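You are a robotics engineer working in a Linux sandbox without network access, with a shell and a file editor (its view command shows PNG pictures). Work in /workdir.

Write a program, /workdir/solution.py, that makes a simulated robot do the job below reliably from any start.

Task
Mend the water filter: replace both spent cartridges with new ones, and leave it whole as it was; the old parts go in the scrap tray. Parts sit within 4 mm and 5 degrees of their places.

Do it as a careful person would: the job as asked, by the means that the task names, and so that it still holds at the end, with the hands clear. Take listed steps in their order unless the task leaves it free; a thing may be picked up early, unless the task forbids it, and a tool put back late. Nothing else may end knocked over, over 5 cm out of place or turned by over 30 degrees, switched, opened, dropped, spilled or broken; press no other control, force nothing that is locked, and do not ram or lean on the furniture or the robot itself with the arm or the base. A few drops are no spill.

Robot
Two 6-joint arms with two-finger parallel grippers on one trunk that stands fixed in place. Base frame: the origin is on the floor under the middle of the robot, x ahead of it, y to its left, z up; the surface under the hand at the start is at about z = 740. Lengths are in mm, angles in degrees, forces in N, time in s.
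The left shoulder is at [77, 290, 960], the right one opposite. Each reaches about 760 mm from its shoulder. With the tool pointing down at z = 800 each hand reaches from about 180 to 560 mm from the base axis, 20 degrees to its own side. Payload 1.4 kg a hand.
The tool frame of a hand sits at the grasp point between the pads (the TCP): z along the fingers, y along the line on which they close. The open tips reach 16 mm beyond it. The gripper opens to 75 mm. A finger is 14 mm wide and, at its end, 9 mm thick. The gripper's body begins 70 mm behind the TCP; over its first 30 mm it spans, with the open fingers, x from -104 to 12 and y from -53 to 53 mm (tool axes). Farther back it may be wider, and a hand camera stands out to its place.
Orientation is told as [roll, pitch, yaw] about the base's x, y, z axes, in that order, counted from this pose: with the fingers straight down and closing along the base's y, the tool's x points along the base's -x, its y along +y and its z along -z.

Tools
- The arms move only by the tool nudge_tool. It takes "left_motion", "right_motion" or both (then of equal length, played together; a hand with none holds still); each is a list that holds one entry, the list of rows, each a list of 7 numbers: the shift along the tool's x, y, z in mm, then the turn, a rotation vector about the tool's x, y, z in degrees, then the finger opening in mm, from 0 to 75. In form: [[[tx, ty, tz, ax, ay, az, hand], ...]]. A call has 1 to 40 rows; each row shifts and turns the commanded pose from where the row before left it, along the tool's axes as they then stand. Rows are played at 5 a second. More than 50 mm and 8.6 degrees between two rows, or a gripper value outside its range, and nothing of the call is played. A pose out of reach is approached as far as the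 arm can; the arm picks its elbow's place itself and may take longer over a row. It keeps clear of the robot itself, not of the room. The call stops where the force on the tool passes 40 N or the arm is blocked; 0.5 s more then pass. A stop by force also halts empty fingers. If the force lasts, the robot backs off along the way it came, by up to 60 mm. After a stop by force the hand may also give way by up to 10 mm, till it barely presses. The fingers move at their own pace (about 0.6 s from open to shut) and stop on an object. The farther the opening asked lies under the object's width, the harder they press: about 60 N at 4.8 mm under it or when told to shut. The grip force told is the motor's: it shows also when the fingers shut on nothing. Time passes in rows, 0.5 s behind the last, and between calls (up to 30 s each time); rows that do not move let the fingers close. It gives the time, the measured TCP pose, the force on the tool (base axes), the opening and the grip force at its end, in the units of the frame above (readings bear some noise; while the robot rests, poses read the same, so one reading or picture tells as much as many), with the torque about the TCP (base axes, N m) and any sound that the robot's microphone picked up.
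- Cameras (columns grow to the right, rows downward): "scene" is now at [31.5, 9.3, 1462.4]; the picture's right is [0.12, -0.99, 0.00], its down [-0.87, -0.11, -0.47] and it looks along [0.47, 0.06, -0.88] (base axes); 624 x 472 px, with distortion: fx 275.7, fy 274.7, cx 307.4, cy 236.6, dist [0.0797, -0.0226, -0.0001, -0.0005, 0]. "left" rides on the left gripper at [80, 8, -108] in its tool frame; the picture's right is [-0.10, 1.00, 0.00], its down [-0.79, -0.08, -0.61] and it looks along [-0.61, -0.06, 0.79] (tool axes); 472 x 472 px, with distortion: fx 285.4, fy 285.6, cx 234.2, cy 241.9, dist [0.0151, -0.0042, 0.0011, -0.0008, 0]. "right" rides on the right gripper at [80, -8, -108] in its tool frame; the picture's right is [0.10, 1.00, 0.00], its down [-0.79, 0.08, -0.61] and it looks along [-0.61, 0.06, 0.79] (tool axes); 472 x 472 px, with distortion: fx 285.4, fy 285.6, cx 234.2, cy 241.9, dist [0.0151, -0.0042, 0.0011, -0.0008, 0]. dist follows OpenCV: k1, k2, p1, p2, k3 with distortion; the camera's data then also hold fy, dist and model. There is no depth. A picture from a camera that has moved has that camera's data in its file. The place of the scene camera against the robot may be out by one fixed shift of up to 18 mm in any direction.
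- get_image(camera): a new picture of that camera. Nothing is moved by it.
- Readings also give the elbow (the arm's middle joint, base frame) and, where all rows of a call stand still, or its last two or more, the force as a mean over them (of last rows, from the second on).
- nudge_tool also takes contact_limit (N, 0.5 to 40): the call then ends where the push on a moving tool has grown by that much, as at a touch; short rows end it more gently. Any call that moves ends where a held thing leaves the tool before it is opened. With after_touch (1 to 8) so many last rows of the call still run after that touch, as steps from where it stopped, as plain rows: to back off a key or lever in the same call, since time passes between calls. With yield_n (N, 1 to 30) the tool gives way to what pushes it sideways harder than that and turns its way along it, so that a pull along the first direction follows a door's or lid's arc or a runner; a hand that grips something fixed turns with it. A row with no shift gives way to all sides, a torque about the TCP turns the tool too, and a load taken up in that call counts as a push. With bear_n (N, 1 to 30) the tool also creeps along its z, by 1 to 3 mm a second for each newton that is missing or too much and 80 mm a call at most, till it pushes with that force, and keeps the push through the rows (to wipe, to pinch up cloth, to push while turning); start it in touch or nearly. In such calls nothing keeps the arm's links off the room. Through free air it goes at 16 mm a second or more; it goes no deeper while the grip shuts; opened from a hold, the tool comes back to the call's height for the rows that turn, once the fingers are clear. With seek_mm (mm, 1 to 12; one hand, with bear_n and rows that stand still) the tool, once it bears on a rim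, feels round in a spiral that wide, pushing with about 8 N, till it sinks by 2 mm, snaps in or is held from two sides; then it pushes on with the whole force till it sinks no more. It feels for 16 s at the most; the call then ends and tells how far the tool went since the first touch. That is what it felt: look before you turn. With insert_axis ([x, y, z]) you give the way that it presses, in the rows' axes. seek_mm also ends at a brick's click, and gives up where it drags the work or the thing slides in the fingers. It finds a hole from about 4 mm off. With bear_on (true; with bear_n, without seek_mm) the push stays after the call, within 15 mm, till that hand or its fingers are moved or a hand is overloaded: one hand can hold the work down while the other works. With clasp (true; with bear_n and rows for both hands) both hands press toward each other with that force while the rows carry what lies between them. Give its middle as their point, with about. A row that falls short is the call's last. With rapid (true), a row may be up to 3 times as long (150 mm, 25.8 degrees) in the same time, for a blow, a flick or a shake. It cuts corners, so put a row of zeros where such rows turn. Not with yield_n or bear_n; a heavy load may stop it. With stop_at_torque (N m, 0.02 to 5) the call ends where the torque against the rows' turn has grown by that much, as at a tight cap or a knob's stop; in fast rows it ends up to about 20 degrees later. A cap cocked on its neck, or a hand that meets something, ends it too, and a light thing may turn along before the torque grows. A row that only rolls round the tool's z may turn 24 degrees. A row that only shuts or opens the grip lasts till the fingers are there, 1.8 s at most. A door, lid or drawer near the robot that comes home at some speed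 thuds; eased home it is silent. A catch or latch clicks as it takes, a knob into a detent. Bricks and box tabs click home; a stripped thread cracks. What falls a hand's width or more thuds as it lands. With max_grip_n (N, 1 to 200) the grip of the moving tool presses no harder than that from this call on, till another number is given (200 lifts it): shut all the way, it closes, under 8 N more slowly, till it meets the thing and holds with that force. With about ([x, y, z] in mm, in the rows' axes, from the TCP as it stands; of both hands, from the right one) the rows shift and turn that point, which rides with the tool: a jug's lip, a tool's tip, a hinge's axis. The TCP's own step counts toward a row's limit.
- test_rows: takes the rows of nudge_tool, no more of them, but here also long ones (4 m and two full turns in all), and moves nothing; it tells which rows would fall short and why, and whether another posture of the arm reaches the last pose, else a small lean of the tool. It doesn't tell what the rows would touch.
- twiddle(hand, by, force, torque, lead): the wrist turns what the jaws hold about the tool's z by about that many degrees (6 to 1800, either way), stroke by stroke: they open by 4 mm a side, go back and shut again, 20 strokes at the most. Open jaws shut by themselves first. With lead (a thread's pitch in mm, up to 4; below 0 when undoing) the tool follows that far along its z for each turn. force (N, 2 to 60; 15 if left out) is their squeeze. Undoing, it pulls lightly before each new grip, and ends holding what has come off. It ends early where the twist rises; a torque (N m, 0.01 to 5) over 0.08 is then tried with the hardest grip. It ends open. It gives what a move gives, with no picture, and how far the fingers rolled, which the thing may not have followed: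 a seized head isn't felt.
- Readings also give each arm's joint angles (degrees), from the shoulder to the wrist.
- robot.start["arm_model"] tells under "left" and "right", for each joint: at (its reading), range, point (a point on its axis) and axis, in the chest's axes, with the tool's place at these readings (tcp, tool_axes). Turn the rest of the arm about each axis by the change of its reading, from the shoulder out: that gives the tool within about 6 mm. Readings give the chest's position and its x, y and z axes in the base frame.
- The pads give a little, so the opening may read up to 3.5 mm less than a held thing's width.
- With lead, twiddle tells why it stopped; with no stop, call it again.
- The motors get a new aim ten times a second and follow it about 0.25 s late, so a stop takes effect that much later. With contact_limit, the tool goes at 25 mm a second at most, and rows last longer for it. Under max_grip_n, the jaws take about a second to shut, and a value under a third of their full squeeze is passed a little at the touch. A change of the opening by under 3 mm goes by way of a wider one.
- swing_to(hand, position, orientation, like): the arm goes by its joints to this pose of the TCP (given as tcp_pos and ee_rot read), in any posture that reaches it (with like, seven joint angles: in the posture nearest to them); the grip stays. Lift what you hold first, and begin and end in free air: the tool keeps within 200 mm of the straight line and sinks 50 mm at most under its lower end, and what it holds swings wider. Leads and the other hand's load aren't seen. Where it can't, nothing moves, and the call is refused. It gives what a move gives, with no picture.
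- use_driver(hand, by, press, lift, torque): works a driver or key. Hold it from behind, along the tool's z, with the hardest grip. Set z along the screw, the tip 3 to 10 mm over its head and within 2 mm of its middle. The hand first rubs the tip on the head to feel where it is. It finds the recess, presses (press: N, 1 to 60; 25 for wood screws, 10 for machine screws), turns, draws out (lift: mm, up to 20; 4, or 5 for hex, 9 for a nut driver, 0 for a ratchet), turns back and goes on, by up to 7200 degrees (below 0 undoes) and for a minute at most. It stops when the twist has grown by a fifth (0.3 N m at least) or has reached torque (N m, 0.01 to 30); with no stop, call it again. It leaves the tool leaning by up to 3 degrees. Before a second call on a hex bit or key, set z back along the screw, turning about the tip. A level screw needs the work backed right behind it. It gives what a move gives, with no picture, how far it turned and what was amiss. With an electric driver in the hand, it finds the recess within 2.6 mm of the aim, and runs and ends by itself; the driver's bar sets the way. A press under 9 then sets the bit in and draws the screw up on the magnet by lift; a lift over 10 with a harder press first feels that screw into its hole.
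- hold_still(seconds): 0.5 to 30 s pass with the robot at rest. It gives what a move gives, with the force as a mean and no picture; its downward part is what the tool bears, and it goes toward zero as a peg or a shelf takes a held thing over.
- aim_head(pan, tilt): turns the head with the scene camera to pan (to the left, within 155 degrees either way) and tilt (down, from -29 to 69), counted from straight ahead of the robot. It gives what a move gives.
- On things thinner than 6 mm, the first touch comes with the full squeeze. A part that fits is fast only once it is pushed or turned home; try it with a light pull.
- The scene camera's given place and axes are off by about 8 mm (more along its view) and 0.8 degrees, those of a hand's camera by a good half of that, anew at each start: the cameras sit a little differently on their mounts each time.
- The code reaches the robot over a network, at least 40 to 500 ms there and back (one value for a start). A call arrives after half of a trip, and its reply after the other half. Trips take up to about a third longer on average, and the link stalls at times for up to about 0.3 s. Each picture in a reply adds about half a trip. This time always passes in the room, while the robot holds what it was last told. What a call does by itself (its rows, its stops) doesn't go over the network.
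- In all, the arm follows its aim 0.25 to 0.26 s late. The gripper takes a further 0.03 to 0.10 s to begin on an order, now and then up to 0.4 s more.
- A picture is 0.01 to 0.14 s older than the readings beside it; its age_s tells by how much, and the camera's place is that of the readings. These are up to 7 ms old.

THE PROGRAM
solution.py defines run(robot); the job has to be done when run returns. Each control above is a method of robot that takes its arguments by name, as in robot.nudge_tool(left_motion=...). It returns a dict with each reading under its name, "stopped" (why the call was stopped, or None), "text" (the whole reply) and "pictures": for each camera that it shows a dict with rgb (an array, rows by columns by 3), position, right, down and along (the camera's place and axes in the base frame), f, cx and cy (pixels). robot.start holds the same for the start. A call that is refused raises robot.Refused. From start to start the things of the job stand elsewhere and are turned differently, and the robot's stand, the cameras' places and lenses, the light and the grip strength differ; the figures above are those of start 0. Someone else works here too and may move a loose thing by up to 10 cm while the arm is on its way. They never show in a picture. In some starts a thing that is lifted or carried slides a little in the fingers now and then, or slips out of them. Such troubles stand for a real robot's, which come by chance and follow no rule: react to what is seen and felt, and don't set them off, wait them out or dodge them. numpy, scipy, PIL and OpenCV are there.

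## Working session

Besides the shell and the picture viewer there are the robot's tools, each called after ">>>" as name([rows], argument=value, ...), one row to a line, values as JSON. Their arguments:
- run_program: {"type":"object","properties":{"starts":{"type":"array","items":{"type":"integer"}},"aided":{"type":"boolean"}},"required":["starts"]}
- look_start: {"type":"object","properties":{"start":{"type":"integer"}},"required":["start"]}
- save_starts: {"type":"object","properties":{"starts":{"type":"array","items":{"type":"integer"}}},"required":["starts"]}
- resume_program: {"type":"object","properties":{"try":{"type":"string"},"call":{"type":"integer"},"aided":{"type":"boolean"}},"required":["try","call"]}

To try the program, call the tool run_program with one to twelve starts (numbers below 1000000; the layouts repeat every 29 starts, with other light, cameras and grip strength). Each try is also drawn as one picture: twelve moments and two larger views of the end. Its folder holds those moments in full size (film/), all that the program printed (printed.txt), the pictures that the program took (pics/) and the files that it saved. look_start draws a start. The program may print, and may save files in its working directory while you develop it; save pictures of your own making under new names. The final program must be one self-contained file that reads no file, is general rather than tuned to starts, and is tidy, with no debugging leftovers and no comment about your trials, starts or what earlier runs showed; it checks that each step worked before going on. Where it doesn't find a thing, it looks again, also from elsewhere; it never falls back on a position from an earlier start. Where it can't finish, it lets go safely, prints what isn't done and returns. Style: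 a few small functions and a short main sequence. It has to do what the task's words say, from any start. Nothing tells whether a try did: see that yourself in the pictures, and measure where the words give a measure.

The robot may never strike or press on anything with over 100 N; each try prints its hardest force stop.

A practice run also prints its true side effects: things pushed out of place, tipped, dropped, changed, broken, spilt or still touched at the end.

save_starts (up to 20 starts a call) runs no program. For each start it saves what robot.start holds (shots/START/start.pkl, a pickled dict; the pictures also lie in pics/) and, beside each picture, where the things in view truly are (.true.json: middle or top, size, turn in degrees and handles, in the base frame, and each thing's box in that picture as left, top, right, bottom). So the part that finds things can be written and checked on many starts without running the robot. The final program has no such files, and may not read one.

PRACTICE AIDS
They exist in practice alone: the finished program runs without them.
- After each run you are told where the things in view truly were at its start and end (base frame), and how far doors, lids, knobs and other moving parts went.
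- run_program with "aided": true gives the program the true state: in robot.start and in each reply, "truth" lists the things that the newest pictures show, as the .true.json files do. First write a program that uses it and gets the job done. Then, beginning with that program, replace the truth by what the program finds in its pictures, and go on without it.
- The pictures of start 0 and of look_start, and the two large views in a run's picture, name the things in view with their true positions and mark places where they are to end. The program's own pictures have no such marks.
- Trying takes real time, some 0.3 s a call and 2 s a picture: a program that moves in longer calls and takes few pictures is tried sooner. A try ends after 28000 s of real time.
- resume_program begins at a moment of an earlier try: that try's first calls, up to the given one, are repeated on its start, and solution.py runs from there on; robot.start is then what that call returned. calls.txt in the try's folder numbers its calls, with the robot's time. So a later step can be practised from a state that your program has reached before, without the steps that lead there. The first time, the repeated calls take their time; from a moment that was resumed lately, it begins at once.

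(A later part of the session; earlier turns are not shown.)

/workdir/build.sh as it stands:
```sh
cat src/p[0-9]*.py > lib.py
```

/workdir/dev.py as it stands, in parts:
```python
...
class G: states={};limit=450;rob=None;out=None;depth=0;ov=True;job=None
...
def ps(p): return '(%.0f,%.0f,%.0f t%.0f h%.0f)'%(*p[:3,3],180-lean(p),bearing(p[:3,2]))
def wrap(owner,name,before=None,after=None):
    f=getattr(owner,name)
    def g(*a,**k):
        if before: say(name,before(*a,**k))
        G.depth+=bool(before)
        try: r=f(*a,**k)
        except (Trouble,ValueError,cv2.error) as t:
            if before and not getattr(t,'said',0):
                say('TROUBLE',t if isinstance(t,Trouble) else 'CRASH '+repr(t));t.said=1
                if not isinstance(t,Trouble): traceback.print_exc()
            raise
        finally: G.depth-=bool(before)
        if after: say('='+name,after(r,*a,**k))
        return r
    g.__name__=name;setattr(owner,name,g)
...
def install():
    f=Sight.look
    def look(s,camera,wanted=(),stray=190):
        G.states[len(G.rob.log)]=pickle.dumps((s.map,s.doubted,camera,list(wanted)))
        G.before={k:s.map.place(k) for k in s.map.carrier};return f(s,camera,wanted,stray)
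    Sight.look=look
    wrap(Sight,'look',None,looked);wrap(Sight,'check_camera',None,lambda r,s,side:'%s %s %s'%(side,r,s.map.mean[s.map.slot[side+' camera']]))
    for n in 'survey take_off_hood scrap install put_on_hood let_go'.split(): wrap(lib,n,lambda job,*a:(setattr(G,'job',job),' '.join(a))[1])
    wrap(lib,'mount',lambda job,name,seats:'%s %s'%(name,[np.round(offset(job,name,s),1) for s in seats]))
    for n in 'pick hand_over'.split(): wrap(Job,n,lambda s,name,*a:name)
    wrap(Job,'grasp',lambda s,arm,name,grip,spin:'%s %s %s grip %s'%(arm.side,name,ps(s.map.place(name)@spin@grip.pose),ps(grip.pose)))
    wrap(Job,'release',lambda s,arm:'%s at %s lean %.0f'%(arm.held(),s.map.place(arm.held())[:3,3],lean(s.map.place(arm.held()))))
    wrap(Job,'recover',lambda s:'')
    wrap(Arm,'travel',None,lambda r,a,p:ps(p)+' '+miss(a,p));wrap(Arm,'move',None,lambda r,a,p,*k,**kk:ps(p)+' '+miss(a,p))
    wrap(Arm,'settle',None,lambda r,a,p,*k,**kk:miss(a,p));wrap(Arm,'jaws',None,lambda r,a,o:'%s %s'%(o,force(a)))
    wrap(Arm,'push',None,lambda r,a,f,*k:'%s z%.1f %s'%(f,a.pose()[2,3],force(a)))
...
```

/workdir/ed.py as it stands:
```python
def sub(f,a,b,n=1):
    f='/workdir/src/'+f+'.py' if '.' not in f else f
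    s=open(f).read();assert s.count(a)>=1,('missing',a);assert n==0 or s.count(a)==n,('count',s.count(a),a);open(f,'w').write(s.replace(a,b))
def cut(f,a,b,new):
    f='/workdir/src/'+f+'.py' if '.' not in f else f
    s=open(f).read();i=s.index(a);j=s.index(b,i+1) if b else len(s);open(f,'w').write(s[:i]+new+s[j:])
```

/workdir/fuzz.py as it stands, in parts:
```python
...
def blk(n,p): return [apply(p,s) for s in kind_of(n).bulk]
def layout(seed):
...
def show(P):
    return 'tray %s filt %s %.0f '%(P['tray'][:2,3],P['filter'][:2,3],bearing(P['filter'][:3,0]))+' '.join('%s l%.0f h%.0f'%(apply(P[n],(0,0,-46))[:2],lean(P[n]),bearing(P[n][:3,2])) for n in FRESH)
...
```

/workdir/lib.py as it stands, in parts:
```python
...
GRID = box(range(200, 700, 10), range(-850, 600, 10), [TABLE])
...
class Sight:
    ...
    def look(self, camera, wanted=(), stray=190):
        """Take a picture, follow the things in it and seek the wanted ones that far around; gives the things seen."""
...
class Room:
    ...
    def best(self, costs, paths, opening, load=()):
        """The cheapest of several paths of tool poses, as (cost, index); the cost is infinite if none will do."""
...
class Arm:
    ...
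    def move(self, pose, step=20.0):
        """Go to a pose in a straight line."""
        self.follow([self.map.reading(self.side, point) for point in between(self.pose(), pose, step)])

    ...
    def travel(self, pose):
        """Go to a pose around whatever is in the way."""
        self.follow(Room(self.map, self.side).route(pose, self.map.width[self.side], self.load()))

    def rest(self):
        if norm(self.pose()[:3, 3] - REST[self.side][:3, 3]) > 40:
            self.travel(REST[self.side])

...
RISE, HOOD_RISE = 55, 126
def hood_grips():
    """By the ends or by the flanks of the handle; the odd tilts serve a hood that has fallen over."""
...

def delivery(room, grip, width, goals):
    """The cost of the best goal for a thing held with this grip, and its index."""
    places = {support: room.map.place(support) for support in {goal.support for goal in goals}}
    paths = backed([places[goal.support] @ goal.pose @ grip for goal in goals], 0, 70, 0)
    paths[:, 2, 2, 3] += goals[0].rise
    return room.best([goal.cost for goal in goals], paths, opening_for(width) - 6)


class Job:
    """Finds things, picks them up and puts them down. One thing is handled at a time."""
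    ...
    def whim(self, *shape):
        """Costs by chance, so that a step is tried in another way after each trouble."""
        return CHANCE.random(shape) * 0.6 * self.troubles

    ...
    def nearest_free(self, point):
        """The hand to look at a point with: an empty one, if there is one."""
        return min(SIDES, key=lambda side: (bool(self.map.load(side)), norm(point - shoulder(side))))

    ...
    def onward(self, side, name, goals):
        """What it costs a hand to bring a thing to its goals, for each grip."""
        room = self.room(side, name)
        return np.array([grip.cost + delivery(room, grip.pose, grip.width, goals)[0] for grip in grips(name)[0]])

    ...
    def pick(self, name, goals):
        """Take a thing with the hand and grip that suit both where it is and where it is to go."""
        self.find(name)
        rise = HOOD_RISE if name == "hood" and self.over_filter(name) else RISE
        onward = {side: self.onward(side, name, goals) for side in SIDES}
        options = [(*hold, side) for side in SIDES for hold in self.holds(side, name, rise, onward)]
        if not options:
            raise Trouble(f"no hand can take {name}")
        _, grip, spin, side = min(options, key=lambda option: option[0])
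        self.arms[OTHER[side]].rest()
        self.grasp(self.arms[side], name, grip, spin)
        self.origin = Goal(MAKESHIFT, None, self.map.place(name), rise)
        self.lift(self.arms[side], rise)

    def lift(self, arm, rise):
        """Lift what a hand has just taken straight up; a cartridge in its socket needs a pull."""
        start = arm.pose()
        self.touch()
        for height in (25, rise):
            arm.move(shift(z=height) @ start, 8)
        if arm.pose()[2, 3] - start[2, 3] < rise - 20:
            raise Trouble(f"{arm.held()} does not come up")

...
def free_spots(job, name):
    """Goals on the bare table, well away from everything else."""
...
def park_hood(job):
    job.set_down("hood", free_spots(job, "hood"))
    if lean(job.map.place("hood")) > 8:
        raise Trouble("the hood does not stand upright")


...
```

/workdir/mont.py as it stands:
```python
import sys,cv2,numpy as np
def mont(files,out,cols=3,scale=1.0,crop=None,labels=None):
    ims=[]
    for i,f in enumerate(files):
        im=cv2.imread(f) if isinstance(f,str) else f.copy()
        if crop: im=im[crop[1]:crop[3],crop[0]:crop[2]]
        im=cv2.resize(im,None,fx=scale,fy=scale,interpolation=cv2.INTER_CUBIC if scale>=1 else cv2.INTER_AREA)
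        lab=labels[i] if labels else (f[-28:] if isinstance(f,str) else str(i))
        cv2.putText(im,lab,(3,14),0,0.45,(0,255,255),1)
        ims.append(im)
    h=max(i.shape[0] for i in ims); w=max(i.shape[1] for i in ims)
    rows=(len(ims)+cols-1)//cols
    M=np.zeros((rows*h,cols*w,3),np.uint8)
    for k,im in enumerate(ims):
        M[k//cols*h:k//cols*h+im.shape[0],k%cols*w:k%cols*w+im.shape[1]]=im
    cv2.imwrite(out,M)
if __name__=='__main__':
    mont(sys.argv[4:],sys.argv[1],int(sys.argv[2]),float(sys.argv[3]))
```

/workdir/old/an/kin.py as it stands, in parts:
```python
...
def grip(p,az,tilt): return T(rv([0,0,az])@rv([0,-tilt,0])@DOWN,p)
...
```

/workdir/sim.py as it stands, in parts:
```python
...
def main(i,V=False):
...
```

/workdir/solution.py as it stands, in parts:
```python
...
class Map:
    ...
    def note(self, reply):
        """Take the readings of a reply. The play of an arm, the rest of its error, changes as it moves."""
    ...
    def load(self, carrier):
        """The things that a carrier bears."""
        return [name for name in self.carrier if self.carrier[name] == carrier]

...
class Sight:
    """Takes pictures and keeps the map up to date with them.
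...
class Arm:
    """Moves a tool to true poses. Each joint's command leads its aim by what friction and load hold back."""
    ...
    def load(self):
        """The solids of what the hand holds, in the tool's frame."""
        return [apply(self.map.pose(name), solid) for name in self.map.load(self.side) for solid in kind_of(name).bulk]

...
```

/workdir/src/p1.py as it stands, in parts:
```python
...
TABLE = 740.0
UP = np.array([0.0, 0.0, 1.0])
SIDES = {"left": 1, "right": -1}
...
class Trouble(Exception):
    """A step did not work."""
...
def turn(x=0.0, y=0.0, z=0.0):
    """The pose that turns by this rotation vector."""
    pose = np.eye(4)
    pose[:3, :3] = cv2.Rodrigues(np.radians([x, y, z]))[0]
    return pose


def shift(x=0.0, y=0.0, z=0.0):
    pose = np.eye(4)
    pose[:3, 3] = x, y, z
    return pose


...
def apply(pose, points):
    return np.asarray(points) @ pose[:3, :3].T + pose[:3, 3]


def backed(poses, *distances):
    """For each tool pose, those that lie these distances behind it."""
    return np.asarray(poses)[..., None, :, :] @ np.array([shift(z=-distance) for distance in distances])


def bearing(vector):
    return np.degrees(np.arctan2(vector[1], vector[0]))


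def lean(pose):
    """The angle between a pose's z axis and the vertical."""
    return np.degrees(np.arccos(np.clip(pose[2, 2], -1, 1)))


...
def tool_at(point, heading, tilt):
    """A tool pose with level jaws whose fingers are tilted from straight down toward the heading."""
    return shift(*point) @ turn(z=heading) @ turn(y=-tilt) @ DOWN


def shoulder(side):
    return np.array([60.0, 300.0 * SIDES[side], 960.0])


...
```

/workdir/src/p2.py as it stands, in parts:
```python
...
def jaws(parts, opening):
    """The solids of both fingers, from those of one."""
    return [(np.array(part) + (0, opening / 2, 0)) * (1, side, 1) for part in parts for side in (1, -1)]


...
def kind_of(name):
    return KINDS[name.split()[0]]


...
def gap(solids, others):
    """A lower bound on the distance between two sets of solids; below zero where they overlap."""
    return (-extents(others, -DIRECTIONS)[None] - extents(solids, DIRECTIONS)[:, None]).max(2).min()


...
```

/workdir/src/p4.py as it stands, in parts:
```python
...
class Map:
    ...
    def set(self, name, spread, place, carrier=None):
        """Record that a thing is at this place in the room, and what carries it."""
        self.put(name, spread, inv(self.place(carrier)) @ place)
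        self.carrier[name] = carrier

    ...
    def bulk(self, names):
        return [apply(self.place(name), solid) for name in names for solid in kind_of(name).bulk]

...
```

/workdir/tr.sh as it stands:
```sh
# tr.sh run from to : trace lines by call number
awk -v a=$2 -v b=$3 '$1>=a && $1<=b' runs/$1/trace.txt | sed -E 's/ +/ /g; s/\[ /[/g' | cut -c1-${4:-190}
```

```bash
cd /workdir && sh tr.sh 020_start45 28 40 | head -24; sh tr.sh 020_start48 33 46 | head -20; ls runs/020_start45 runs/020_start45/ov | tr '\n' ' '; python3 - <<'E'
from mont import mont
import glob
f=sorted(glob.glob('runs/020_start45/ov/*.jpg'))[-3:]
mont(f,'v/o.png',3,1.0)
E
```

```text
 28 83 =jaws 0 F[-1 -2 1] w59.3
 29 85 =move (412,19,936 t40 h2) r miss [1.7 1.6 -5.8] [0.1 0.2 -0.2] F[2 3 -2] w59.3
 30 89 =move (412,19,1046 t40 h2) r miss [1. 0.4 1.4] [-0.2 -0.5 0.3] F[-2 -2 -3] w59.3
 31 89 =look right fir hod(0,2,-0|0)[in hand [-0.1 -5.2 141.5] l1] fr2 ERR fresh2(-3,3,1|1)
 32 97 !! stopped in row 26 (right hand): the held thing left the tool; the commanded pose is now the measured one thud 
 32 97 TROUBLE the right arm was stopped
 32 97 recover 
 33 98 =jaws 0 F[-2 0 -2] w0.1
 34 100 =jaws 75 F[-1 0 0] w74.8
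 34 100 take_off_hood 
 34 100 pick hood
 35 103 =travel (426,-524,895 t25 h-31) r miss [0.6 3.8 3.1] [-0.2 0.7 0.2] F[-2 0 -1] w74.8
 36 103 =look right DOUBT {'hood'} ERR 
 37 107 =travel (250,-420,1040 t10 h-30) r miss [0.7 4.7 6.3] [-0. 0. 0.6] F[-2 2 -1] w74.8
 38 107 =look scene fir hod(-50,152,26|92) try let hor fr1 fr2 ERR hood(11,-9,-6|2) tray(8,-7,-0|2) fresh2(-2,3,1|1)
 38 107 TROUBLE no hand can take hood
 38 107 recover 
 38 107 take_off_hood 
 38 107 pick hood
 38 107 TROUBLE no hand can take hood
 38 107 recover 
 38 107 take_off_hood 
 38 107 pick hood
 38 107 TROUBLE no hand can take hood
 33 105 =look right hod(3,-2,-1|1)[in hand [6.3 0.6 140.9] l1] try(3,1,-0|0) let(1,3,0|0) ERR hood(-3,-6,-0|-1) tray(2,-5,-0|0)
 34 108 =move (475,-524,896 t40 h31) r miss [1.6 -1.6 3.7] [0.7 -0.3 -0.7] F[-1 1 -1] w0.0
 35 110 !! stopped in row 1 (right hand): the held thing left the tool; the commanded pose is now the measured one None 
 35 110 TROUBLE the right arm was stopped
 35 110 recover 
 36 111 =jaws 0 F[0 0 -1] w0.0
 37 113 =jaws 32 F[0 -1 0] w32.1
 38 115 =move (459,-535,922 t40 h30) r miss [0.5 0.3 -4. ] [-0.3 0.4 0.1] F[1 -1 0] w32.1
 38 115 take_off_hood 
 38 115 pick hood
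 39 119 =travel (401,-480,940 t25 h-28) r miss [1.2 -0.3 -1.1] [-0.4 0.1 -0.5] F[-1 0 -2] w32.1
 40 119 =look right hod(-5,4,0|1) ERR hood(-2,-7,1|-1)
 40 119 grasp right hood (476,-515,882 t31 h-60) grip (-0,-3,141 t30 h90)
 41 122 =jaws 75 F[-2 0 -2] w74.7
 42 125 =travel (456,-480,951 t31 h-60) r miss [0.3 -0.1 -0.1] [-0.1 0.2 -0.3] F[0 0 0] w74.7
 43 127 =move (456,-480,951 t31 h-60) r miss [0.2 -0.6 0.1] [-0.1 0.2 -0.1] F[-3 1 -2] w74.7
 43 127 =settle r miss [0.2 -0.6 0.1] [-0.1 0.2 -0.1] F[-3 1 -2] w74.7
 44 127 =look right hod ERR hood(-3,-6,1|-1)
 45 130 =move (467,-499,912 t30 h-60) r miss [1.2 1.4 -0.2] [0.1 -0. -0.2] F[-1 1 0] w74.7
 46 131 =settle r miss [1. 1.1 -0.1] [0.1 -0. -0.2] F[0 0 0] w74.7
runs/020_start45: calls.txt film.png log.pkl ov printed.txt solution.py states.pkl trace.txt  runs/020_start45/ov: 005.jpg 007.jpg 009.jpg 012.jpg 014.jpg 016.jpg 020.jpg 023.jpg 031.jpg 036.jpg 038.jpg 
```

View /workdir/v/o.png

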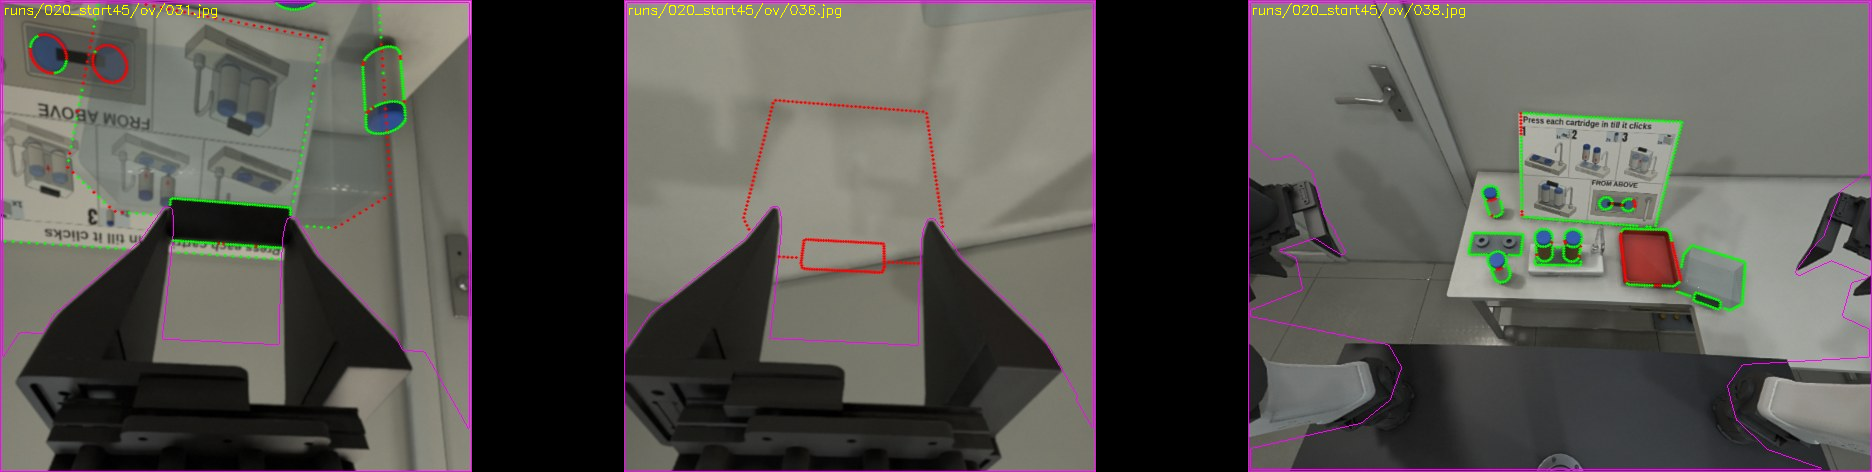

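```bash
cd /workdir && cat > e.py <<'E'
from ed import *
sub('p8','''def delivery(room''','''def shoves(place):
    """Ways to slide or turn a lying hood with shut fingers: how it moves, step by step, and where they touch it."""
    middle = shift(*apply(place, (0, 0, 62))[:2], TABLE) @ turn(z=bearing(place[:3, 2]))
    for side, sense, size in itertools.product(range(0, 360, 90), (-1, 0, 1), (35, 70, 105)):
        face, steps = middle @ turn(z=side), np.linspace(0, size, 7)
        pivot = face @ shift(y=-65 * sense)
        motions = np.array([pivot @ (turn(z=sense * step) if sense else shift(x=-step)) @ inv(pivot) for step in steps])
        yield motions, [face @ tool_at((74, 40 * sense, 45), heading, 0) for heading in (-90, 0, 90)]


def delivery(room''')
sub('p8','''        if not options:
            raise Trouble(f"no hand can take {name}")
''','''        if not options:
            if name == "hood" and lean(self.map.place(name)) > 60:
                self.shove(name, onward)
            raise Trouble(f"no hand can take {name}")
''')
sub('p8','''    def lift(self''','''    def prospect(self, room, places, onward):
        """The cost of sliding the hood through these places: it is to end on the table, where it can be taken."""
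        others = self.map.bulk(set(self.map.carrier) - {"hood"})
        gaps = [gap([apply(place, solid) for solid in kind_of("hood").bulk], others) for place in places]
        middle = apply(places[-1], (0, 0, 70))
        if min(gaps) < min(gaps[0], 0) - 12 or self.sight.bare[norm((GRID - middle)[:, :2], axis=1) < 55].mean() < 0.8:
            return np.inf
        taking = room.best(onward, backed([places[-1] @ grip.pose for grip in hood_grips()], 0, 40, 80), 75)[0]
        outward = np.cos(np.radians(bearing(places[-1][:3, 2]) - bearing(middle - shoulder(room.side))))
        return min(taking, 35) - 3 * outward + np.clip(15 - np.array(gaps), 0, None).mean() / 2

    def shove(self, name, onward):
        """Push a hood that lies awkwardly to where it can be taken, or at least nearer to that."""
        place = self.map.place(name)
        arm = self.arms[self.nearest_free(place[:3, 3])]
        room, options = self.room(arm.side, name), []
        for motions, touches in shoves(place):
            entries = [motions[0] @ touch for touch in touches]
            ...

    def lift(self''')
E
cat > lie2.py <<'E'
"""where can a lying hood be taken directly?"""
import sys;sys.argv=sys.argv[:1]
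from fuzz import *
P=layout(3);sim.true_poses=lambda i:P;print(show(P))
def run(robot):
    job=lib.Job(robot);job.sight.look('scene')
    for a in job.arms.values(): a.rest()
    t=P['tray'][:3,3]
    job.map.set('hood',np.zeros(6),shift(*t+(50,-250,0)))
    goals=free_spots(job,'hood');on={s:job.onward(s,'hood',goals) for s in SIDES}
    print([(round(180-lean(g.pose)),g.width,round(o,1)) for g,o in zip(hood_grips(),on['right']) if g.cost>=8])
    room=job.room('right','hood');G=np.array([g.pose for g in hood_grips()])
    for y in (-200,-300):
      for x in (-80,-30,20,70,120):
        s=''
        for h in range(-180,180,15):
            p=shift(*t+(x,y,29.3))@turn(z=h+90)@turn(x=90)@shift(z=-65)
            c,i=room.best(on['right'],backed(p@G,0,40,80),75)
            s+=' %4s'%('.' if i is None else '%s%.0f'%('abcdefghij'[i%10],c))
        print('%4.0f %4.0f'%(t[0]+x,t[1]+y),s)
lib.run=run;sim.main(0)
E
python3 lie2.py
```

```text
tray [ 485. -340.] filt [458.7 -87.7] -97 [676.4 119.7] l0 h0 [389.4 131.4] l90 h135
[(50, 59, np.float64(14.9)), (40, 59, np.float64(14.7)), (75, 59, np.float64(10.8)), (90, 59, np.float64(11.8)), (50, 59, np.float64(11.9)), (40, 59, np.float64(11.7)), (75, 59, np.float64(13.8)), (90, 59, np.float64(14.8)), (50, 13, np.float64(12.4)), (40, 13, np.float64(12.2)), (75, 13, np.float64(11.3)), (90, 13, np.float64(13.4)), (50, 13, np.float64(13.6)), (40, 13, np.float64(13.4)), (75, 13, np.float64(12.8)), (90, 13, np.float64(14.2))]
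 405 -540   g16   e8   e8   f8  i15  j16  j16  j21    .    .    .    .    .  j16  j16  j16  i15  f11  i15  g16  g18    .    .    .
 455 -540   g16  e11   f8   f8  j16  j17    .    .    .    .    .    .    .    .    .  j17  i16  i15  f12  g17  g16  g17  g18  g17
 505 -540   g16  g16   f8   f8  j26    .    .    .    .    .    .    .    .    .    .    .    .  i15  i15  g16  g17  g16  g16  g16
 555 -540   g16  g16   e8  f16    .    .    .    .    .    .    .    .    .    .    .    .    .    .  i16  f16  g16  g16  g16  g15
 605 -540   g15  g16  e10    .    .    .    .    .    .    .    .    .    .    .    .    .    .    .    .  g17  g16  g16  g16  g15
 405 -640   e13   f8   f8  j16    .    .    .    .    .    .    .    .    .    .    .  j16   f8   f8  e13  g16  g16  g16  g16  g16
 455 -640   g16   e8   f8    .    .    .    .    .    .    .    .    .    .    .    .    .  j21   f8  e11  g16  g16  g15  g15  g16
 505 -640   g16  e10   f9    .    .    .    .    .    .    .    .    .    .    .    .    .    .   f9  e10  g16  g16  g15  g15  g16
 555 -640   g16  f13    .    .    .    .    .    .    .    .    .    .    .    .    .    .    .    .   e9  g16  g16  g15  g15  g15
 605 -640   g16  g16    .    .    .    .    .    .    .    .    .    .    .    .    .    .    .    .    .  g16  g16  g15  g15  g15
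0 2s rows 35 looks 1 
```

```bash
cd /workdir && cat > e.py <<'E'
from ed import *
sub('p8','''def delivery(room''','''def shoves(place):
    """Ways to slide or turn a lying hood: the places that it passes, and the points that shut fingers pass for that."""
    middle = shift(*apply(place, (0, 0, 62))[:2], TABLE) @ turn(z=bearing(place[:3, 2]))
    for side, sense, size in itertools.product(range(0, 360, 90), (-1, 0, 1), (35, 70, 105)):
        face = middle @ turn(z=side)
        pivot = face @ shift(y=-65 * sense)
        steps = [turn(z=sense * step) if sense else shift(x=-step) for step in np.linspace(0, size, 7)]
        motions = pivot @ np.array(steps) @ inv(pivot)
        points = [apply(face, (100, 40 * sense, 45))] + list((motions @ face @ (76, 40 * sense, 45, 1))[:, :3])
        yield motions @ place, [points[0] + RISE * UP, *points, points[-1] + RISE * UP]


def delivery(room''')
sub('p8','''        if not options:
            raise Trouble(f"no hand can take {name}")
''','''        if not options:
            if name == "hood" and lean(self.map.place(name)) > 60:
                self.shove_hood(onward)
            raise Trouble(f"no hand can take {name}")
''')
sub('p8','''    def lift(self''','''    def prospect(self, room, places, onward):
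        """The cost of sliding the hood through these places: it is to end on the table, where it can be taken."""
        others = self.map.bulk(set(self.map.carrier) - {"hood"})
        gaps = np.array([gap([apply(place, solid) for solid in kind_of("hood").bulk], others) for place in places])
        under = norm((GRID - apply(places[-1], (0, 0, 70)))[:, :2], axis=1) < 55
        if gaps.min() < min(gaps[0], 0) - 12 or self.sight.bare[under].sum() < 70:
            return np.inf
        taking = room.best(onward, backed([places[-1] @ grip.pose for grip in hood_grips()], 0, 40, 80), 75)[0]
        return min(taking, 35) + np.clip(15 - gaps, 0, None).mean() / 2 + self.whim()

    def shove_hood(self, onward):
        """Push a hood that no hand can take as it lies to where one can, or at least out into the open."""
        middle = apply(self.map.place("hood"), (0, 0, 70))
        arm = self.arms[self.nearest_free(middle)]
        if self.face(arm.side, middle):
            self.sight.look(arm.side, ["hood"])
        room, heading, options = self.room(arm.side, "hood"), bearing(middle - shoulder(arm.side)), []
        for places, points in shoves(self.map.place("hood")):
            cost = self.prospect(room, places, onward[arm.side])
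            options += [(cost, places[-1], [tool_at(point, heading + swing, tilt) for point in points])
                        for swing in (-45, 0, 45) for tilt in (8, 25)]
        costs, ends, paths = map(np.array, zip(*options))
        index = room.best(costs, paths, 0)[1]
        if index is not None:
            arm.jaws(2)
            arm.travel(paths[index, 0])
            self.sight.doubted.add("hood")
            for pose in paths[index, 1:]:
                arm.move(pose, 8)
            self.map.set("hood", np.full(6, 6), ends[index])
            arm.jaws(75)

    def lift(self''')
sub('dev.py',"wrap(Job,'recover',lambda s:'')","wrap(Job,'recover',lambda s:'');wrap(Job,'shove_hood',lambda s,o:hp(s),lambda r,s,o:hp(s))")
sub('dev.py',"def wrap(","def hp(s): p=s.map.place('hood');return '%s h%.0f l%.0f'%(apply(p,(0,0,69.5)),bearing(p[:3,2]),lean(p))\ndef wrap(")
E
python3 e.py && sh build.sh && cat > fuzz3.py <<'E'
"""kinematic test: a hood that lies on its side"""
from fuzz import *
def trial(seed):
    P=layout(seed);g=np.random.default_rng(seed+999);t=P['tray'][:3,3];n='hood'
    def G_(p): return min(gap(blk(n,p),blk(b,P[b])) for b in P)
    while 1:
        h=g.uniform(-180,180) if g.random()<.5 else g.choice([-30,150,180,0])+g.normal(0,20)
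        p=shift(*t+(g.uniform(-80,130),g.uniform(-380,-130) if g.random()<.5 else g.uniform(-190,-130),29.3))@turn(z=h+90)@turn(x=90)@turn(z=g.choice([0,180]))@shift(z=-65)
        if G_(p)>0: break
    sim.true_poses=lambda i:P
    def run(robot):
        job=lib.Job(robot);job.sight.look('scene')
        for a in job.arms.values(): a.rest()
        job.map.set('hood',np.zeros(6),p);job.sight.bare&=~((abs(GRID[:,0]-t[0])<86)&(abs(GRID[:,1]-t[1])<71))
        job.sight.bare|=(GRID[:,0]>t[0]-130)&(GRID[:,0]<t[0]+260)&(GRID[:,1]<t[1]-72)
        d=lambda p:'%s h%.0f'%(apply(p,(0,0,65))[:2].round(),bearing(p[:3,2]))
        job.notes.append('seed %d tray %s at %s:'%(seed,t[:2],d(p)))
        for k in range(5):
            job.troubles=k+1;job.sight.doubted.clear()
            try: park_hood(job);job.notes.append('OK%d'%k);break
            except Trouble as e: job.notes.append('[%s]'%(d(job.map.place('hood')) if 'no hand' in str(e) else e))
        else: job.notes.append('FAIL')
    lib.run=run;sim.main(0)
for s in (range(int(A[1]),int(A[2])) if A[0]=='r' else map(int,A)): trial(s)
E
export OMP_NUM_THREADS=1; (python3 fuzz3.py r 0 20 > /tmp/a 2>&1 & python3 fuzz3.py r 20 40 > /tmp/b 2>&1; wait); cat /tmp/a /tmp/b | sed -E 's/^0 //; s/rows [0-9]+ looks [0-9]+ //; s/ +/ /g; s/\.//g' | cut -c1-210
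```

```text
4s seed 0 tray [ 485 -240] at [ 563 -395] h-71: [[ 631 -414] h-141] ho:rw59 t40 h39 ->(515,-597) t50 h-30 l0| OK1
2s seed 1 tray [ 385 -240] at [ 348 -419] h34: ho:rw59 t15 h-146 ->(394,-717) t75 h-30 l0| OK0
10s seed 2 tray [ 485 -290] at [ 585 -620] h-22: [[ 618 -633] h-22] [[ 618 -633] h-22] [[ 618 -633] h-22] [[ 618 -633] h-22] [[ 618 -633] h-22] FAIL
11s seed 3 tray [ 485 -340] at [ 562 -636] h-51: [[ 584 -663] h-51] [[ 619 -650] h-86] [[ 619 -650] h-86] [[ 619 -650] h-86] [[ 619 -650] h-86] FAIL
2s seed 4 tray [ 435 -140] at [ 459 -285] h-88: ho:rw59 t30 h92 ->(515,-477) t60 h-30 l0| OK0
2s seed 5 tray [ 435 -190] at [ 384 -415] h-133: ho:rw59 t30 h47 ->(515,-517) t60 h-30 l0| OK0
4s seed 6 tray [ 385 -240] at [ 456 -384] h-1: [[ 369 -448] h-106] ho:rw59 t30 h74 ->(357,-715) t60 h-60 l0| OK1
2s seed 7 tray [ 485 -240] at [ 468 -420] h36: ho:rw59 t0 h126 ->(593,-600) t90 h0 l0| OK0
1s seed 8 tray [ 435 -290] at [ 490 -523] h114: ho:rw59 t40 h-66 ->(403,-675) t50 h-120 l0| OK0
5s seed 9 tray [ 385 -140] at [ 362 -473] h-172: [[ 345 -439] h-137] ho:rw59 t40 h43 ->(475,-477) t50 h-30 l0| OK1
2s seed 10 tray [ 485 -140] at [ 415 -314] h-62: ho:rw59 t0 h-152 ->(594,-443) t90 h30 l0| OK0
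4s seed 11 tray [ 335 -340] at [ 448 -479] h13: [[ 379 -562] h-92] ho:rw59 t0 h-2 ->(283,-834) t90 h-120 l0| OK1
6s seed 12 tray [ 435 -290] at [ 400 -644] h23: [[ 369 -668] h58] ho:rw59 t30 h-122 ->(515,-597) t60 h-30 l0| OK1
5s seed 13 tray [ 485 -140] at [ 455 -300] h101: [[ 419 -320] h136] ho:rw59 t40 h-44 ->(555,-477) t50 h-30 l0| OK1
4s seed 14 tray [ 335 -190] at [ 349 -366] h140: [[ 372 -437] h70] ho:rw59 t30 h-110 ->(283,-675) t60 h-120 l0| OK1
11s seed 15 tray [ 485 -190] at [ 594 -349] h31: [[ 621 -374] h66] [[ 653 -388] h66] [[ 653 -388] h66] [[ 653 -388] h66] [[ 653 -388] h66] FAIL
4s seed 16 tray [ 435 -240] at [ 490 -612] h39: [[ 466 -644] h74] ho:rw59 t40 h-106 ->(475,-597) t50 h-30 l0| OK1
3s seed 17 tray [ 435 -140] at [ 429 -305] h-21: ho:rw59 t0 h69 ->(554,-443) t90 h30 l0| OK0
2s seed 18 tray [ 485 -240] at [ 531 -516] h129: ho:rw59 t40 h-51 ->(435,-603) t50 h30 l0| OK0
4s seed 19 tray [ 435 -240] at [ 526 -389] h-8: [[ 432 -442] h-113] ho:rw59 t30 h67 ->(515,-557) t60 h-30 l0| OK1
4s seed 20 tray [ 485 -290] at [ 503 -467] h-37: [[ 395 -467] h-142] ho:rw59 t30 h38 ->(555,-597) t60 h-30 l0| OK1
4s seed 21 tray [ 385 -190] at [ 453 -461] h-24: [[ 348 -486] h-129] ho:rw59 t40 h51 ->(363,-675) t50 h-120 l0| OK1
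2s seed 22 tray [ 485 -240] at [ 613 -576] h-151: ho:rw59 t40 h29 ->(515,-597) t50 h-30 l0| OK0
4s seed 23 tray [ 335 -190] at [ 379 -349] h151: [[ 453 -345] h-139] ho:rw59 t40 h41 ->(283,-675) t50 h-120 l0| OK1
4s seed 24 tray [ 385 -290] at [ 496 -431] h146: [[ 571 -433] h-144] ho:rw59 t40 h36 ->(435,-637) t50 h-30 l0| OK1
2s seed 25 tray [ 435 -340] at [ 433 -493] h-87: ho:rw59 t0 h-177 ->(476,-794) t90 h-60 l0| OK0
2s seed 26 tray [ 485 -240] at [ 459 -459] h174: ho:rw59 t40 h-6 ->(435,-603) t50 h30 l0| OK0
2s seed 27 tray [ 335 -190] at [ 296 -427] h34: ho:rw59 t30 h-146 ->(434,-520) t60 h0 l0| OK0
2s seed 28 tray [ 435 -140] at [ 391 -510] h5: ho:rw59 t0 h-85 ->(554,-443) t90 h30 l0| OK0
3s seed 29 tray [ 485 -340] at [ 443 -502] h-10: [[ 509 -574] h95] ho:rw59 t30 h-85 ->(515,-677) t60 h-30 l0| OK1
2s seed 30 tray [ 335 -290] at [ 294 -547] h-18: ho:rw59 t0 h-108 ->(393,-680) t90 h0 l0| OK0
4s seed 31 tray [ 435 -140] at [ 357 -386] h-165: [[ 303 -340] h-95] ho:rw59 t40 h85 ->(475,-477) t50 h-30 l0| OK1
7s seed 32 tray [ 485 -340] at [ 547 -543] h17: [[ 568 -573] h52] [[ 553 -609] h87] ho:rw59 t30 h-93 ->(555,-677) t60 h-30 l0| OK2
2s seed 33 tray [ 485 -240] at [ 555 -408] h144: ho:rw59 t40 h-36 ->(435,-603) t50 h30 l0| OK0
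3s seed 34 tray [ 335 -340] at [ 300 -496] h-174: ho:rw59 t40 h6 ->(283,-755) t50 h-120 l0| OK0
9s seed 35 tray [ 335 -240] at [ 448 -422] h38: [[ 491 -477] h38] [[ 522 -498] h73] [[ 490 -599] h73] ho:rw59 t0 h163 ->(283,-754) t90 h-120 l0| OK3
4s seed 36 tray [ 385 -290] at [ 458 -480] h-44: [[ 351 -469] h-149] ho:rw59 t40 h31 ->(475,-597) t50 h-30 l0| OK1
2s seed 37 tray [ 335 -190] at [ 359 -503] h108: ho:rw59 t40 h-72 ->(275,-523) t50 h30 l0| OK0
3s seed 38 tray [ 335 -240] at [ 383 -475] h-69: ho:rw59 t0 h21 ->(393,-640) t90 h0 l0| OK0
2s seed 39 tray [ 485 -240] at [ 488 -481] h-145: ho:rw59 t30 h35 ->(555,-557) t60 h-30 l0| OK0
```

```bash
cd /workdir && cat > e.py <<'E'
from ed import *
sub('p8','''        under = norm((GRID - apply(places[-1], (0, 0, 70)))[:, :2], axis=1) < 55
        if gaps.min() < min(gaps[0], 0) - 12 or self.sight.bare[under].sum() < 70:
            return np.inf
''','''        middle = apply(places[-1], (0, 0, 70))
        if gaps.min() < min(gaps[0], 0) - 12 or self.sight.bare[norm((GRID - middle)[:, :2], axis=1) < 55].sum() < 70:
            return np.inf
''')
sub('p8','''        return min(taking, 35) + np.clip(15 - gaps, 0, None).mean() / 2 + self.whim()
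''','''        remote = abs(norm((middle - shoulder(room.side))[:2]) - 400) / 20
        return min(taking, 35) + remote + np.clip(15 - gaps, 0, None).mean() / 2 + self.whim()
''')
sub('p8','for tilt in (8, 25)]','for tilt in (8, 22, 34)]')
E
python3 e.py && sh build.sh && cat >> dev.py <<'E'

def resume(robot,m,bare=None,skip=(),stop=None):
    """go on from a resumed moment with a map from a traced run"""
    class Start:
        start=dict(robot.start)
    J=lib.Job
    def make(rob):
        job=J.__new__(J);job.robot=rob;job.map=m;job.sight=Sight(rob,m);job.sight.tuned|=set(SIDES)
        job.arms={s:Arm(rob,m,s) for s in SIDES};job.troubles=0;job.grip=hood_grips()[0];job.origin=None;job.eyes=[]
        for s in SIDES:
            r=rob.swing_to(hand=s,position=list(rob.start[s+'_tcp_pos']),orientation=list(rob.start[s+'_ee_rot']))
        m.note(r);G.job=job
        if bare is not None: job.sight.bare|=bare
        job.sight.doubted.add('hood');return job
    lib.Job=make;lib.survey=lambda job:job.sight.look('scene',['hood'])
    for n in skip: setattr(lib,n,lambda *a:None)
    main(robot)
E
cat > res_solution.py <<'E'
import sys;sys.path.insert(0,'/workdir')
import dev,pickle
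def run(robot):
    m=pickle.load(open('/workdir/v/%s.pkl'%open('/workdir/v/which').read().strip(),'rb'))[0]
    dev.resume(robot,m,skip=('scrap','install','check_tray'))
E
python3 - <<'E'
from off import *
st=pickle.load(open('runs/020_start45/states.pkl','rb'));m,d,c,w=pickle.loads(st[38]);print(m.carrier,m.place('hood')[:3,3]);pickle.dump((m,None),open('v/m45.pkl','wb'))
E
echo m107 > v/which; cp res_solution.py solution.py
```

```text
{'filter': None, 'spent 1': 'filter', 'spent 2': 'filter', 'hood': None, 'tray': None, 'leaflet': None, 'holder': None, 'fresh 1': None, 'fresh 2': None} [ 487.6 -561.5  740.8]
```

>>> resume_program(try="027_start107", call=47, aided=true)

```text
start 107: the program ran to its end; ended at 120 s after 3 calls; force stops 0; side effects: none; picture: runs/029_start107/film.png
truly, at the start (base frame, mm): water filter middle [349.0, -59.0, 828.0], turned -96.0 degrees; filter hood middle [356.0, -38.0, 839.0], turned -96.0 degrees; fresh cartridge middle [409.0, 164.0, 762.0], turned 132.0 degrees; fresh cartridge middle [232.0, 15.0, 794.0], turned -4.0 degrees; spent cartridge middle [360.0, -1.0, 825.0], turned -96.0 degrees; spent cartridge middle [352.0, -75.0, 825.0], turned -96.0 degrees; filter scrap top [335.0, -290.0, 744.0], turned -90.0 degrees; scrap tray middle [335.0, -290.0, 755.0], turned -90.0 degrees; filter leaflet middle [551.0, -56.0, 873.0], turned -84.0 degrees; cartridge holder middle [334.0, 153.0, 751.0], turned -92.0 degrees; door lever middle [692.0, 462.0, 1021.0], turned to -0.0 degrees (shut 0.0, open 40.0)
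truly, at the end (base frame, mm): water filter middle [349.0, -59.0, 828.0], turned -96.0 degrees; filter hood middle [372.0, -446.0, 770.0], turned -95.0 degrees; fresh cartridge middle [409.0, 164.0, 762.0], turned 132.0 degrees; fresh cartridge middle [232.0, 15.0, 794.0], turned -4.0 degrees; spent cartridge middle [360.0, -1.0, 825.0], turned -96.0 degrees; spent cartridge middle [352.0, -75.0, 825.0], turned -96.0 degrees; filter scrap top [326.0, -268.0, 744.0], turned -84.0 degrees; scrap tray middle [326.0, -268.0, 755.0], turned -84.0 degrees; cartridge holder middle [334.0, 153.0, 751.0], turned -92.0 degrees; door lever middle [692.0, 462.0, 1021.0], turned to -0.0 degrees (shut 0.0, open 40.0)
truly, parts that move: door lever turns from 0 (shut) to 40 (open) degrees: -0 at the start, -0 to -0 on the way, -0 at the end
Gave up: ['spent 1', 'spent 2', 'filter', 'tray', 'leaflet', 'fresh 1', 'hood']. Not done: find the parts, take off the hood, scrap the first spent cartridge, scrap the second spent cartridge, fit the first new cartridge, fit the second new cartridge, put the hood back, check the tray.

calls 4 t 119.5 cpu 1
```

```bash
cd /workdir && sed -i "s/lib.survey=lambda job:job.sight.look('scene',\['hood'\])/lib.survey=lambda job:job.sight.look('scene',['hood']) and None/" dev.py && grep -n "lib.survey" dev.py
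```

```text
127:    lib.Job=make;lib.survey=lambda job:job.sight.look('scene',['hood']) and None
```

>>> resume_program(try="027_start107", call=47, aided=true)

```text
start 107: the program ran to its end; ended at 304 s after 94 calls; force stops 0; side effects: none; picture: runs/030_start107/film.png
truly, at the start (base frame, mm): water filter middle [349.0, -59.0, 828.0], turned -96.0 degrees; filter hood middle [356.0, -38.0, 839.0], turned -96.0 degrees; fresh cartridge middle [409.0, 164.0, 762.0], turned 132.0 degrees; fresh cartridge middle [232.0, 15.0, 794.0], turned -4.0 degrees; spent cartridge middle [360.0, -1.0, 825.0], turned -96.0 degrees; spent cartridge middle [352.0, -75.0, 825.0], turned -96.0 degrees; filter scrap top [335.0, -290.0, 744.0], turned -90.0 degrees; scrap tray middle [335.0, -290.0, 755.0], turned -90.0 degrees; filter leaflet middle [551.0, -56.0, 873.0], turned -84.0 degrees; cartridge holder middle [334.0, 153.0, 751.0], turned -92.0 degrees; door lever middle [692.0, 462.0, 1021.0], turned to -0.0 degrees (shut 0.0, open 40.0)
truly, at the end (base frame, mm): water filter middle [349.0, -59.0, 828.0], turned -96.0 degrees; filter hood middle [355.0, -38.0, 839.0], turned 84.0 degrees; fresh cartridge middle [409.0, 164.0, 762.0], turned 132.0 degrees; fresh cartridge middle [232.0, 15.0, 794.0], turned -4.0 degrees; spent cartridge middle [360.0, -1.0, 825.0], turned -96.0 degrees; spent cartridge middle [352.0, -75.0, 825.0], turned -96.0 degrees; filter scrap top [326.0, -268.0, 744.0], turned -84.0 degrees; scrap tray middle [326.0, -268.0, 755.0], turned -84.0 degrees; cartridge holder middle [334.0, 153.0, 751.0], turned -92.0 degrees; door lever middle [692.0, 462.0, 1021.0], turned to -0.0 degrees (shut 0.0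, open 40.0)
truly, parts that move: door lever turns from 0 (shut) to 40 (open) degrees: -0 at the start, -0 to -0 on the way, -0 at the end
17 no hand can take hood;
calls 95 t 303.5 cpu 22
```

```bash
cd /workdir && sh tr.sh 030_start107 0 72 200 | grep -v "=settle" | cut -c1-175; python3 - <<'E'
from mont import mont
import glob
f=sorted(glob.glob('runs/030_start107/ov/*.jpg'))[:12]
mont(f,'v/o.png',4,0.8)
E
```

```text
 3 120 =look scene fir hod(-34,-14,-0|8) try let fr1 ERR hood(3,-6,-2|1)
 3 120 take_off_hood 
 3 120 pick hood
 3 120 shove_hood [374.8 -449.3 767.7] h176 l92
 4 125 =travel (309,-418,922 t25 h-25) r miss [-1.7 0.2 -0.4] [0.2 0.4 0.3] F[2 -1 1] w74.9
 5 125 =look right hod(2,2,0|2) ERR hood(3,-4,0|1)
 6 129 =jaws 2 F[0 1 1] w2.7
 7 132 =travel (281,-480,840 t8 h-70) r miss [-1.2 3.8 -2.1] [0.1 0.8 -0.9] F[0 1 0] w2.7
 8 134 =move (281,-480,785 t8 h-70) r miss [-1.7 2.7 -0.3] [-0. 0.4 -0.4] F[0 1 0] w2.7
 9 137 =move (305,-482,785 t8 h-70) r miss [-3.1 1.2 -0.2] [0.5 0.3 -0. ] F[-2 1 2] w2.7
 10 139 =move (316,-490,785 t8 h-70) r miss [-2.7 0.5 0.7] [0.5 0.6 -0. ] F[-1 2 0] w2.7
 11 140 =move (327,-496,785 t8 h-70) r miss [-2.7 -0.1 1. ] [0.3 0.4 0.1] F[-1 0 2] w2.7
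 12 142 =move (339,-502,785 t8 h-70) r miss [-3.3 -0.9 1.6] [0.3 0.3 -0.1] F[-2 1 1] w2.7
 13 144 =move (351,-507,785 t8 h-70) r miss [-3.8 -1.6 2.4] [0.3 0.5 -0. ] F[0 -1 1] w2.7
 14 146 =move (364,-510,785 t8 h-70) r miss [-2.8 -1.7 2.7] [0.1 0.3 -0. ] F[-3 2 0] w2.7
 15 148 =move (377,-512,785 t8 h-70) r miss [-2.9 -0.5 2.9] [0. 0.1 -0. ] F[-2 1 1] w2.7
 16 151 =move (377,-512,840 t8 h-70) r miss [-3.3 0.2 -3.9] [0.4 0.6 -0.1] F[0 0 -1] w2.3
 17 153 =jaws 75 F[-1 0 -1] w74.7
 17 153 =shove_hood [415.5 -442.1 770.1] h-149 l90
 17 153 TROUBLE no hand can take hood
 17 153 recover 
 17 153 take_off_hood 
 18 157 =travel (406,-389,924 t25 h-14) r miss [-0.6 -0.7 -0.7] [0. 0.1 0.3] F[0 0 0] w74.7
 19 157 =look right hod(11,-14,-1|10) ERR 
 19 157 pick hood
 19 157 grasp right hood (356,-469,776 t39 h20) grip (-0,5,139 t50 h-90)
 20 160 =jaws 75 F[1 0 1] w74.7
 21 167 =travel (308,-486,838 t39 h20) r miss [-2.5 2.1 -2.9] [0.4 -0.5 -0.4] F[1 1 0] w74.7
 22 169 =move (308,-486,838 t39 h20) r miss [-0.9 -0.5 -1.4] [0. -0.4 -0.5] F[0 -1 1] w74.7
 23 169 =look right hod ERR 
 24 171 =move (334,-477,804 t39 h20) r miss [-3.8 2.5 -1.3] [0.6 0.2 0.3] F[-1 0 0] w74.7
 27 174 =look right hod ERR 
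 28 178 =move (355,-469,777 t39 h20) r miss [1.4 -0.1 1.6] [0.3 -0.1 -0.5] F[-1 -2 2] w74.7
 34 187 =jaws 0 F[0 2 0] w59.3
 35 190 =move (355,-469,802 t39 h20) r miss [0.2 1.9 -2.1] [0.3 -0.1 0.1] F[0 -1 -3] w59.3
 36 192 =move (355,-469,832 t39 h20) r miss [-0.5 2.2 -2.4] [0.5 -0.2 0.3] F[0 -1 -2] w59.3
 37 192 =look right hod[in hand [0.1 5.2 139.7] l89] ERR hood(5,0,1|1)
 38 198 =travel (363,-676,935 t50 h-121) r miss [1. 2.9 -0.4] [-0.5 0.5 0.2] F[-7 3 -4] w59.3
 39 200 =move (363,-676,935 t50 h-121) r miss [1.2 2.3 1.2] [-0.4 0.1 0.3] F[-3 2 -2] w59.3
 40 200 =look right hod[in hand [-0. 5.5 139.7] l1] ERR hood(7,-2,-1|1)
 41 202 =move (363,-675,895 t50 h-120) r miss [2.3 1.1 2.5] [-0.7 0.1 0.5] F[-2 1 -2] w59.3
 46 209 =look right hod[in hand [-0.1 5.6 139.6] l0] ERR hood(6,-2,-1|1)
 47 212 =move (363,-675,877 t50 h-120) r miss [1.4 -1. 2.3] [-0.2 -0.1 0.2] F[0 0 0] w59.3
 48 214 =push 3 z877.5 F[-4 0 1] w59.3
 49 215 =push 0 z878.2 F[-6 1 -1] w59.3
 49 215 release hood at [363.2 -679.9 738.6] lean 0
 50 217 =jaws 69 F[-2 1 0] w69.0
 51 219 =move (393,-628,923 t50 h-120) r miss [0. 3.6 -6.7] [0.5 0.2 -1. ] F[-7 2 -2] w69.0
 52 219 =look right hod ERR hood(6,-1,-1|1)
 52 219 put_on_hood 
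 52 219 pick hood
 52 219 grasp right hood (360,-678,880 t30 h-30) grip (-3,0,141 t30 h0)
 53 222 =jaws 32 F[-1 1 -1] w32.5
 54 226 =travel (325,-658,949 t30 h-30) r miss [0.4 -0.3 -4.7] [0.1 0.9 0.6] F[2 -3 1] w32.5
 55 228 =move (325,-658,949 t30 h-30) r miss [1. -0.2 -4.6] [-0.4 0.8 0.1] F[1 -1 -1] w32.5
 56 228 =look right hod ERR hood(6,-2,-0|1)
 57 231 =move (346,-669,911 t30 h-31) r miss [-0.3 2.3 -4.5] [-0.6 1.1 0.1] F[2 -1 1] w32.5
 61 235 =look right hod ERR hood(6,-2,-0|1)
 62 238 =move (361,-678,880 t30 h-31) r miss [-0.8 1.1 -0.6] [0.2 0.2 0.2] F[1 0 -1] w32.5
 65 243 =jaws 0 F[-1 1 1] w13.1
 66 245 =move (360,-678,906 t30 h-31) r miss [0.3 0.6 -0.5] [0. 0.2 -0. ] F[0 -1 -3] w13.1
 67 247 =move (360,-678,936 t30 h-31) r miss [0.3 0.6 0.8] [0.1 0.1 -0. ] F[-1 1 -3] w13.1
 68 247 =look right hod(-1,-0,-1|1)[in hand [-3.9 -0.4 142. ] l1] ERR hood(6,-2,-1|-0)
 69 256 =travel (354,-34,1037 t31 h85) r miss [-1.7 1.6 1.4] [0.3 0. -0.1] F[2 0 0] w13.1
 70 262 =travel (260,75,988 t40 h-48) l miss [0.1 1.3 1.4] [0.1 -0.1 -0.2] F[2 -1 3] w75.0
 71 263 =move (354,-34,1037 t31 h85) r miss [-1.1 1. 1.3] [0.3 0. -0. ] F[1 1 0] w13.1
 72 263 =look right fir hod[in hand [-4. -0.5 142.1] l0] fr1 fr2 ERR 
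```

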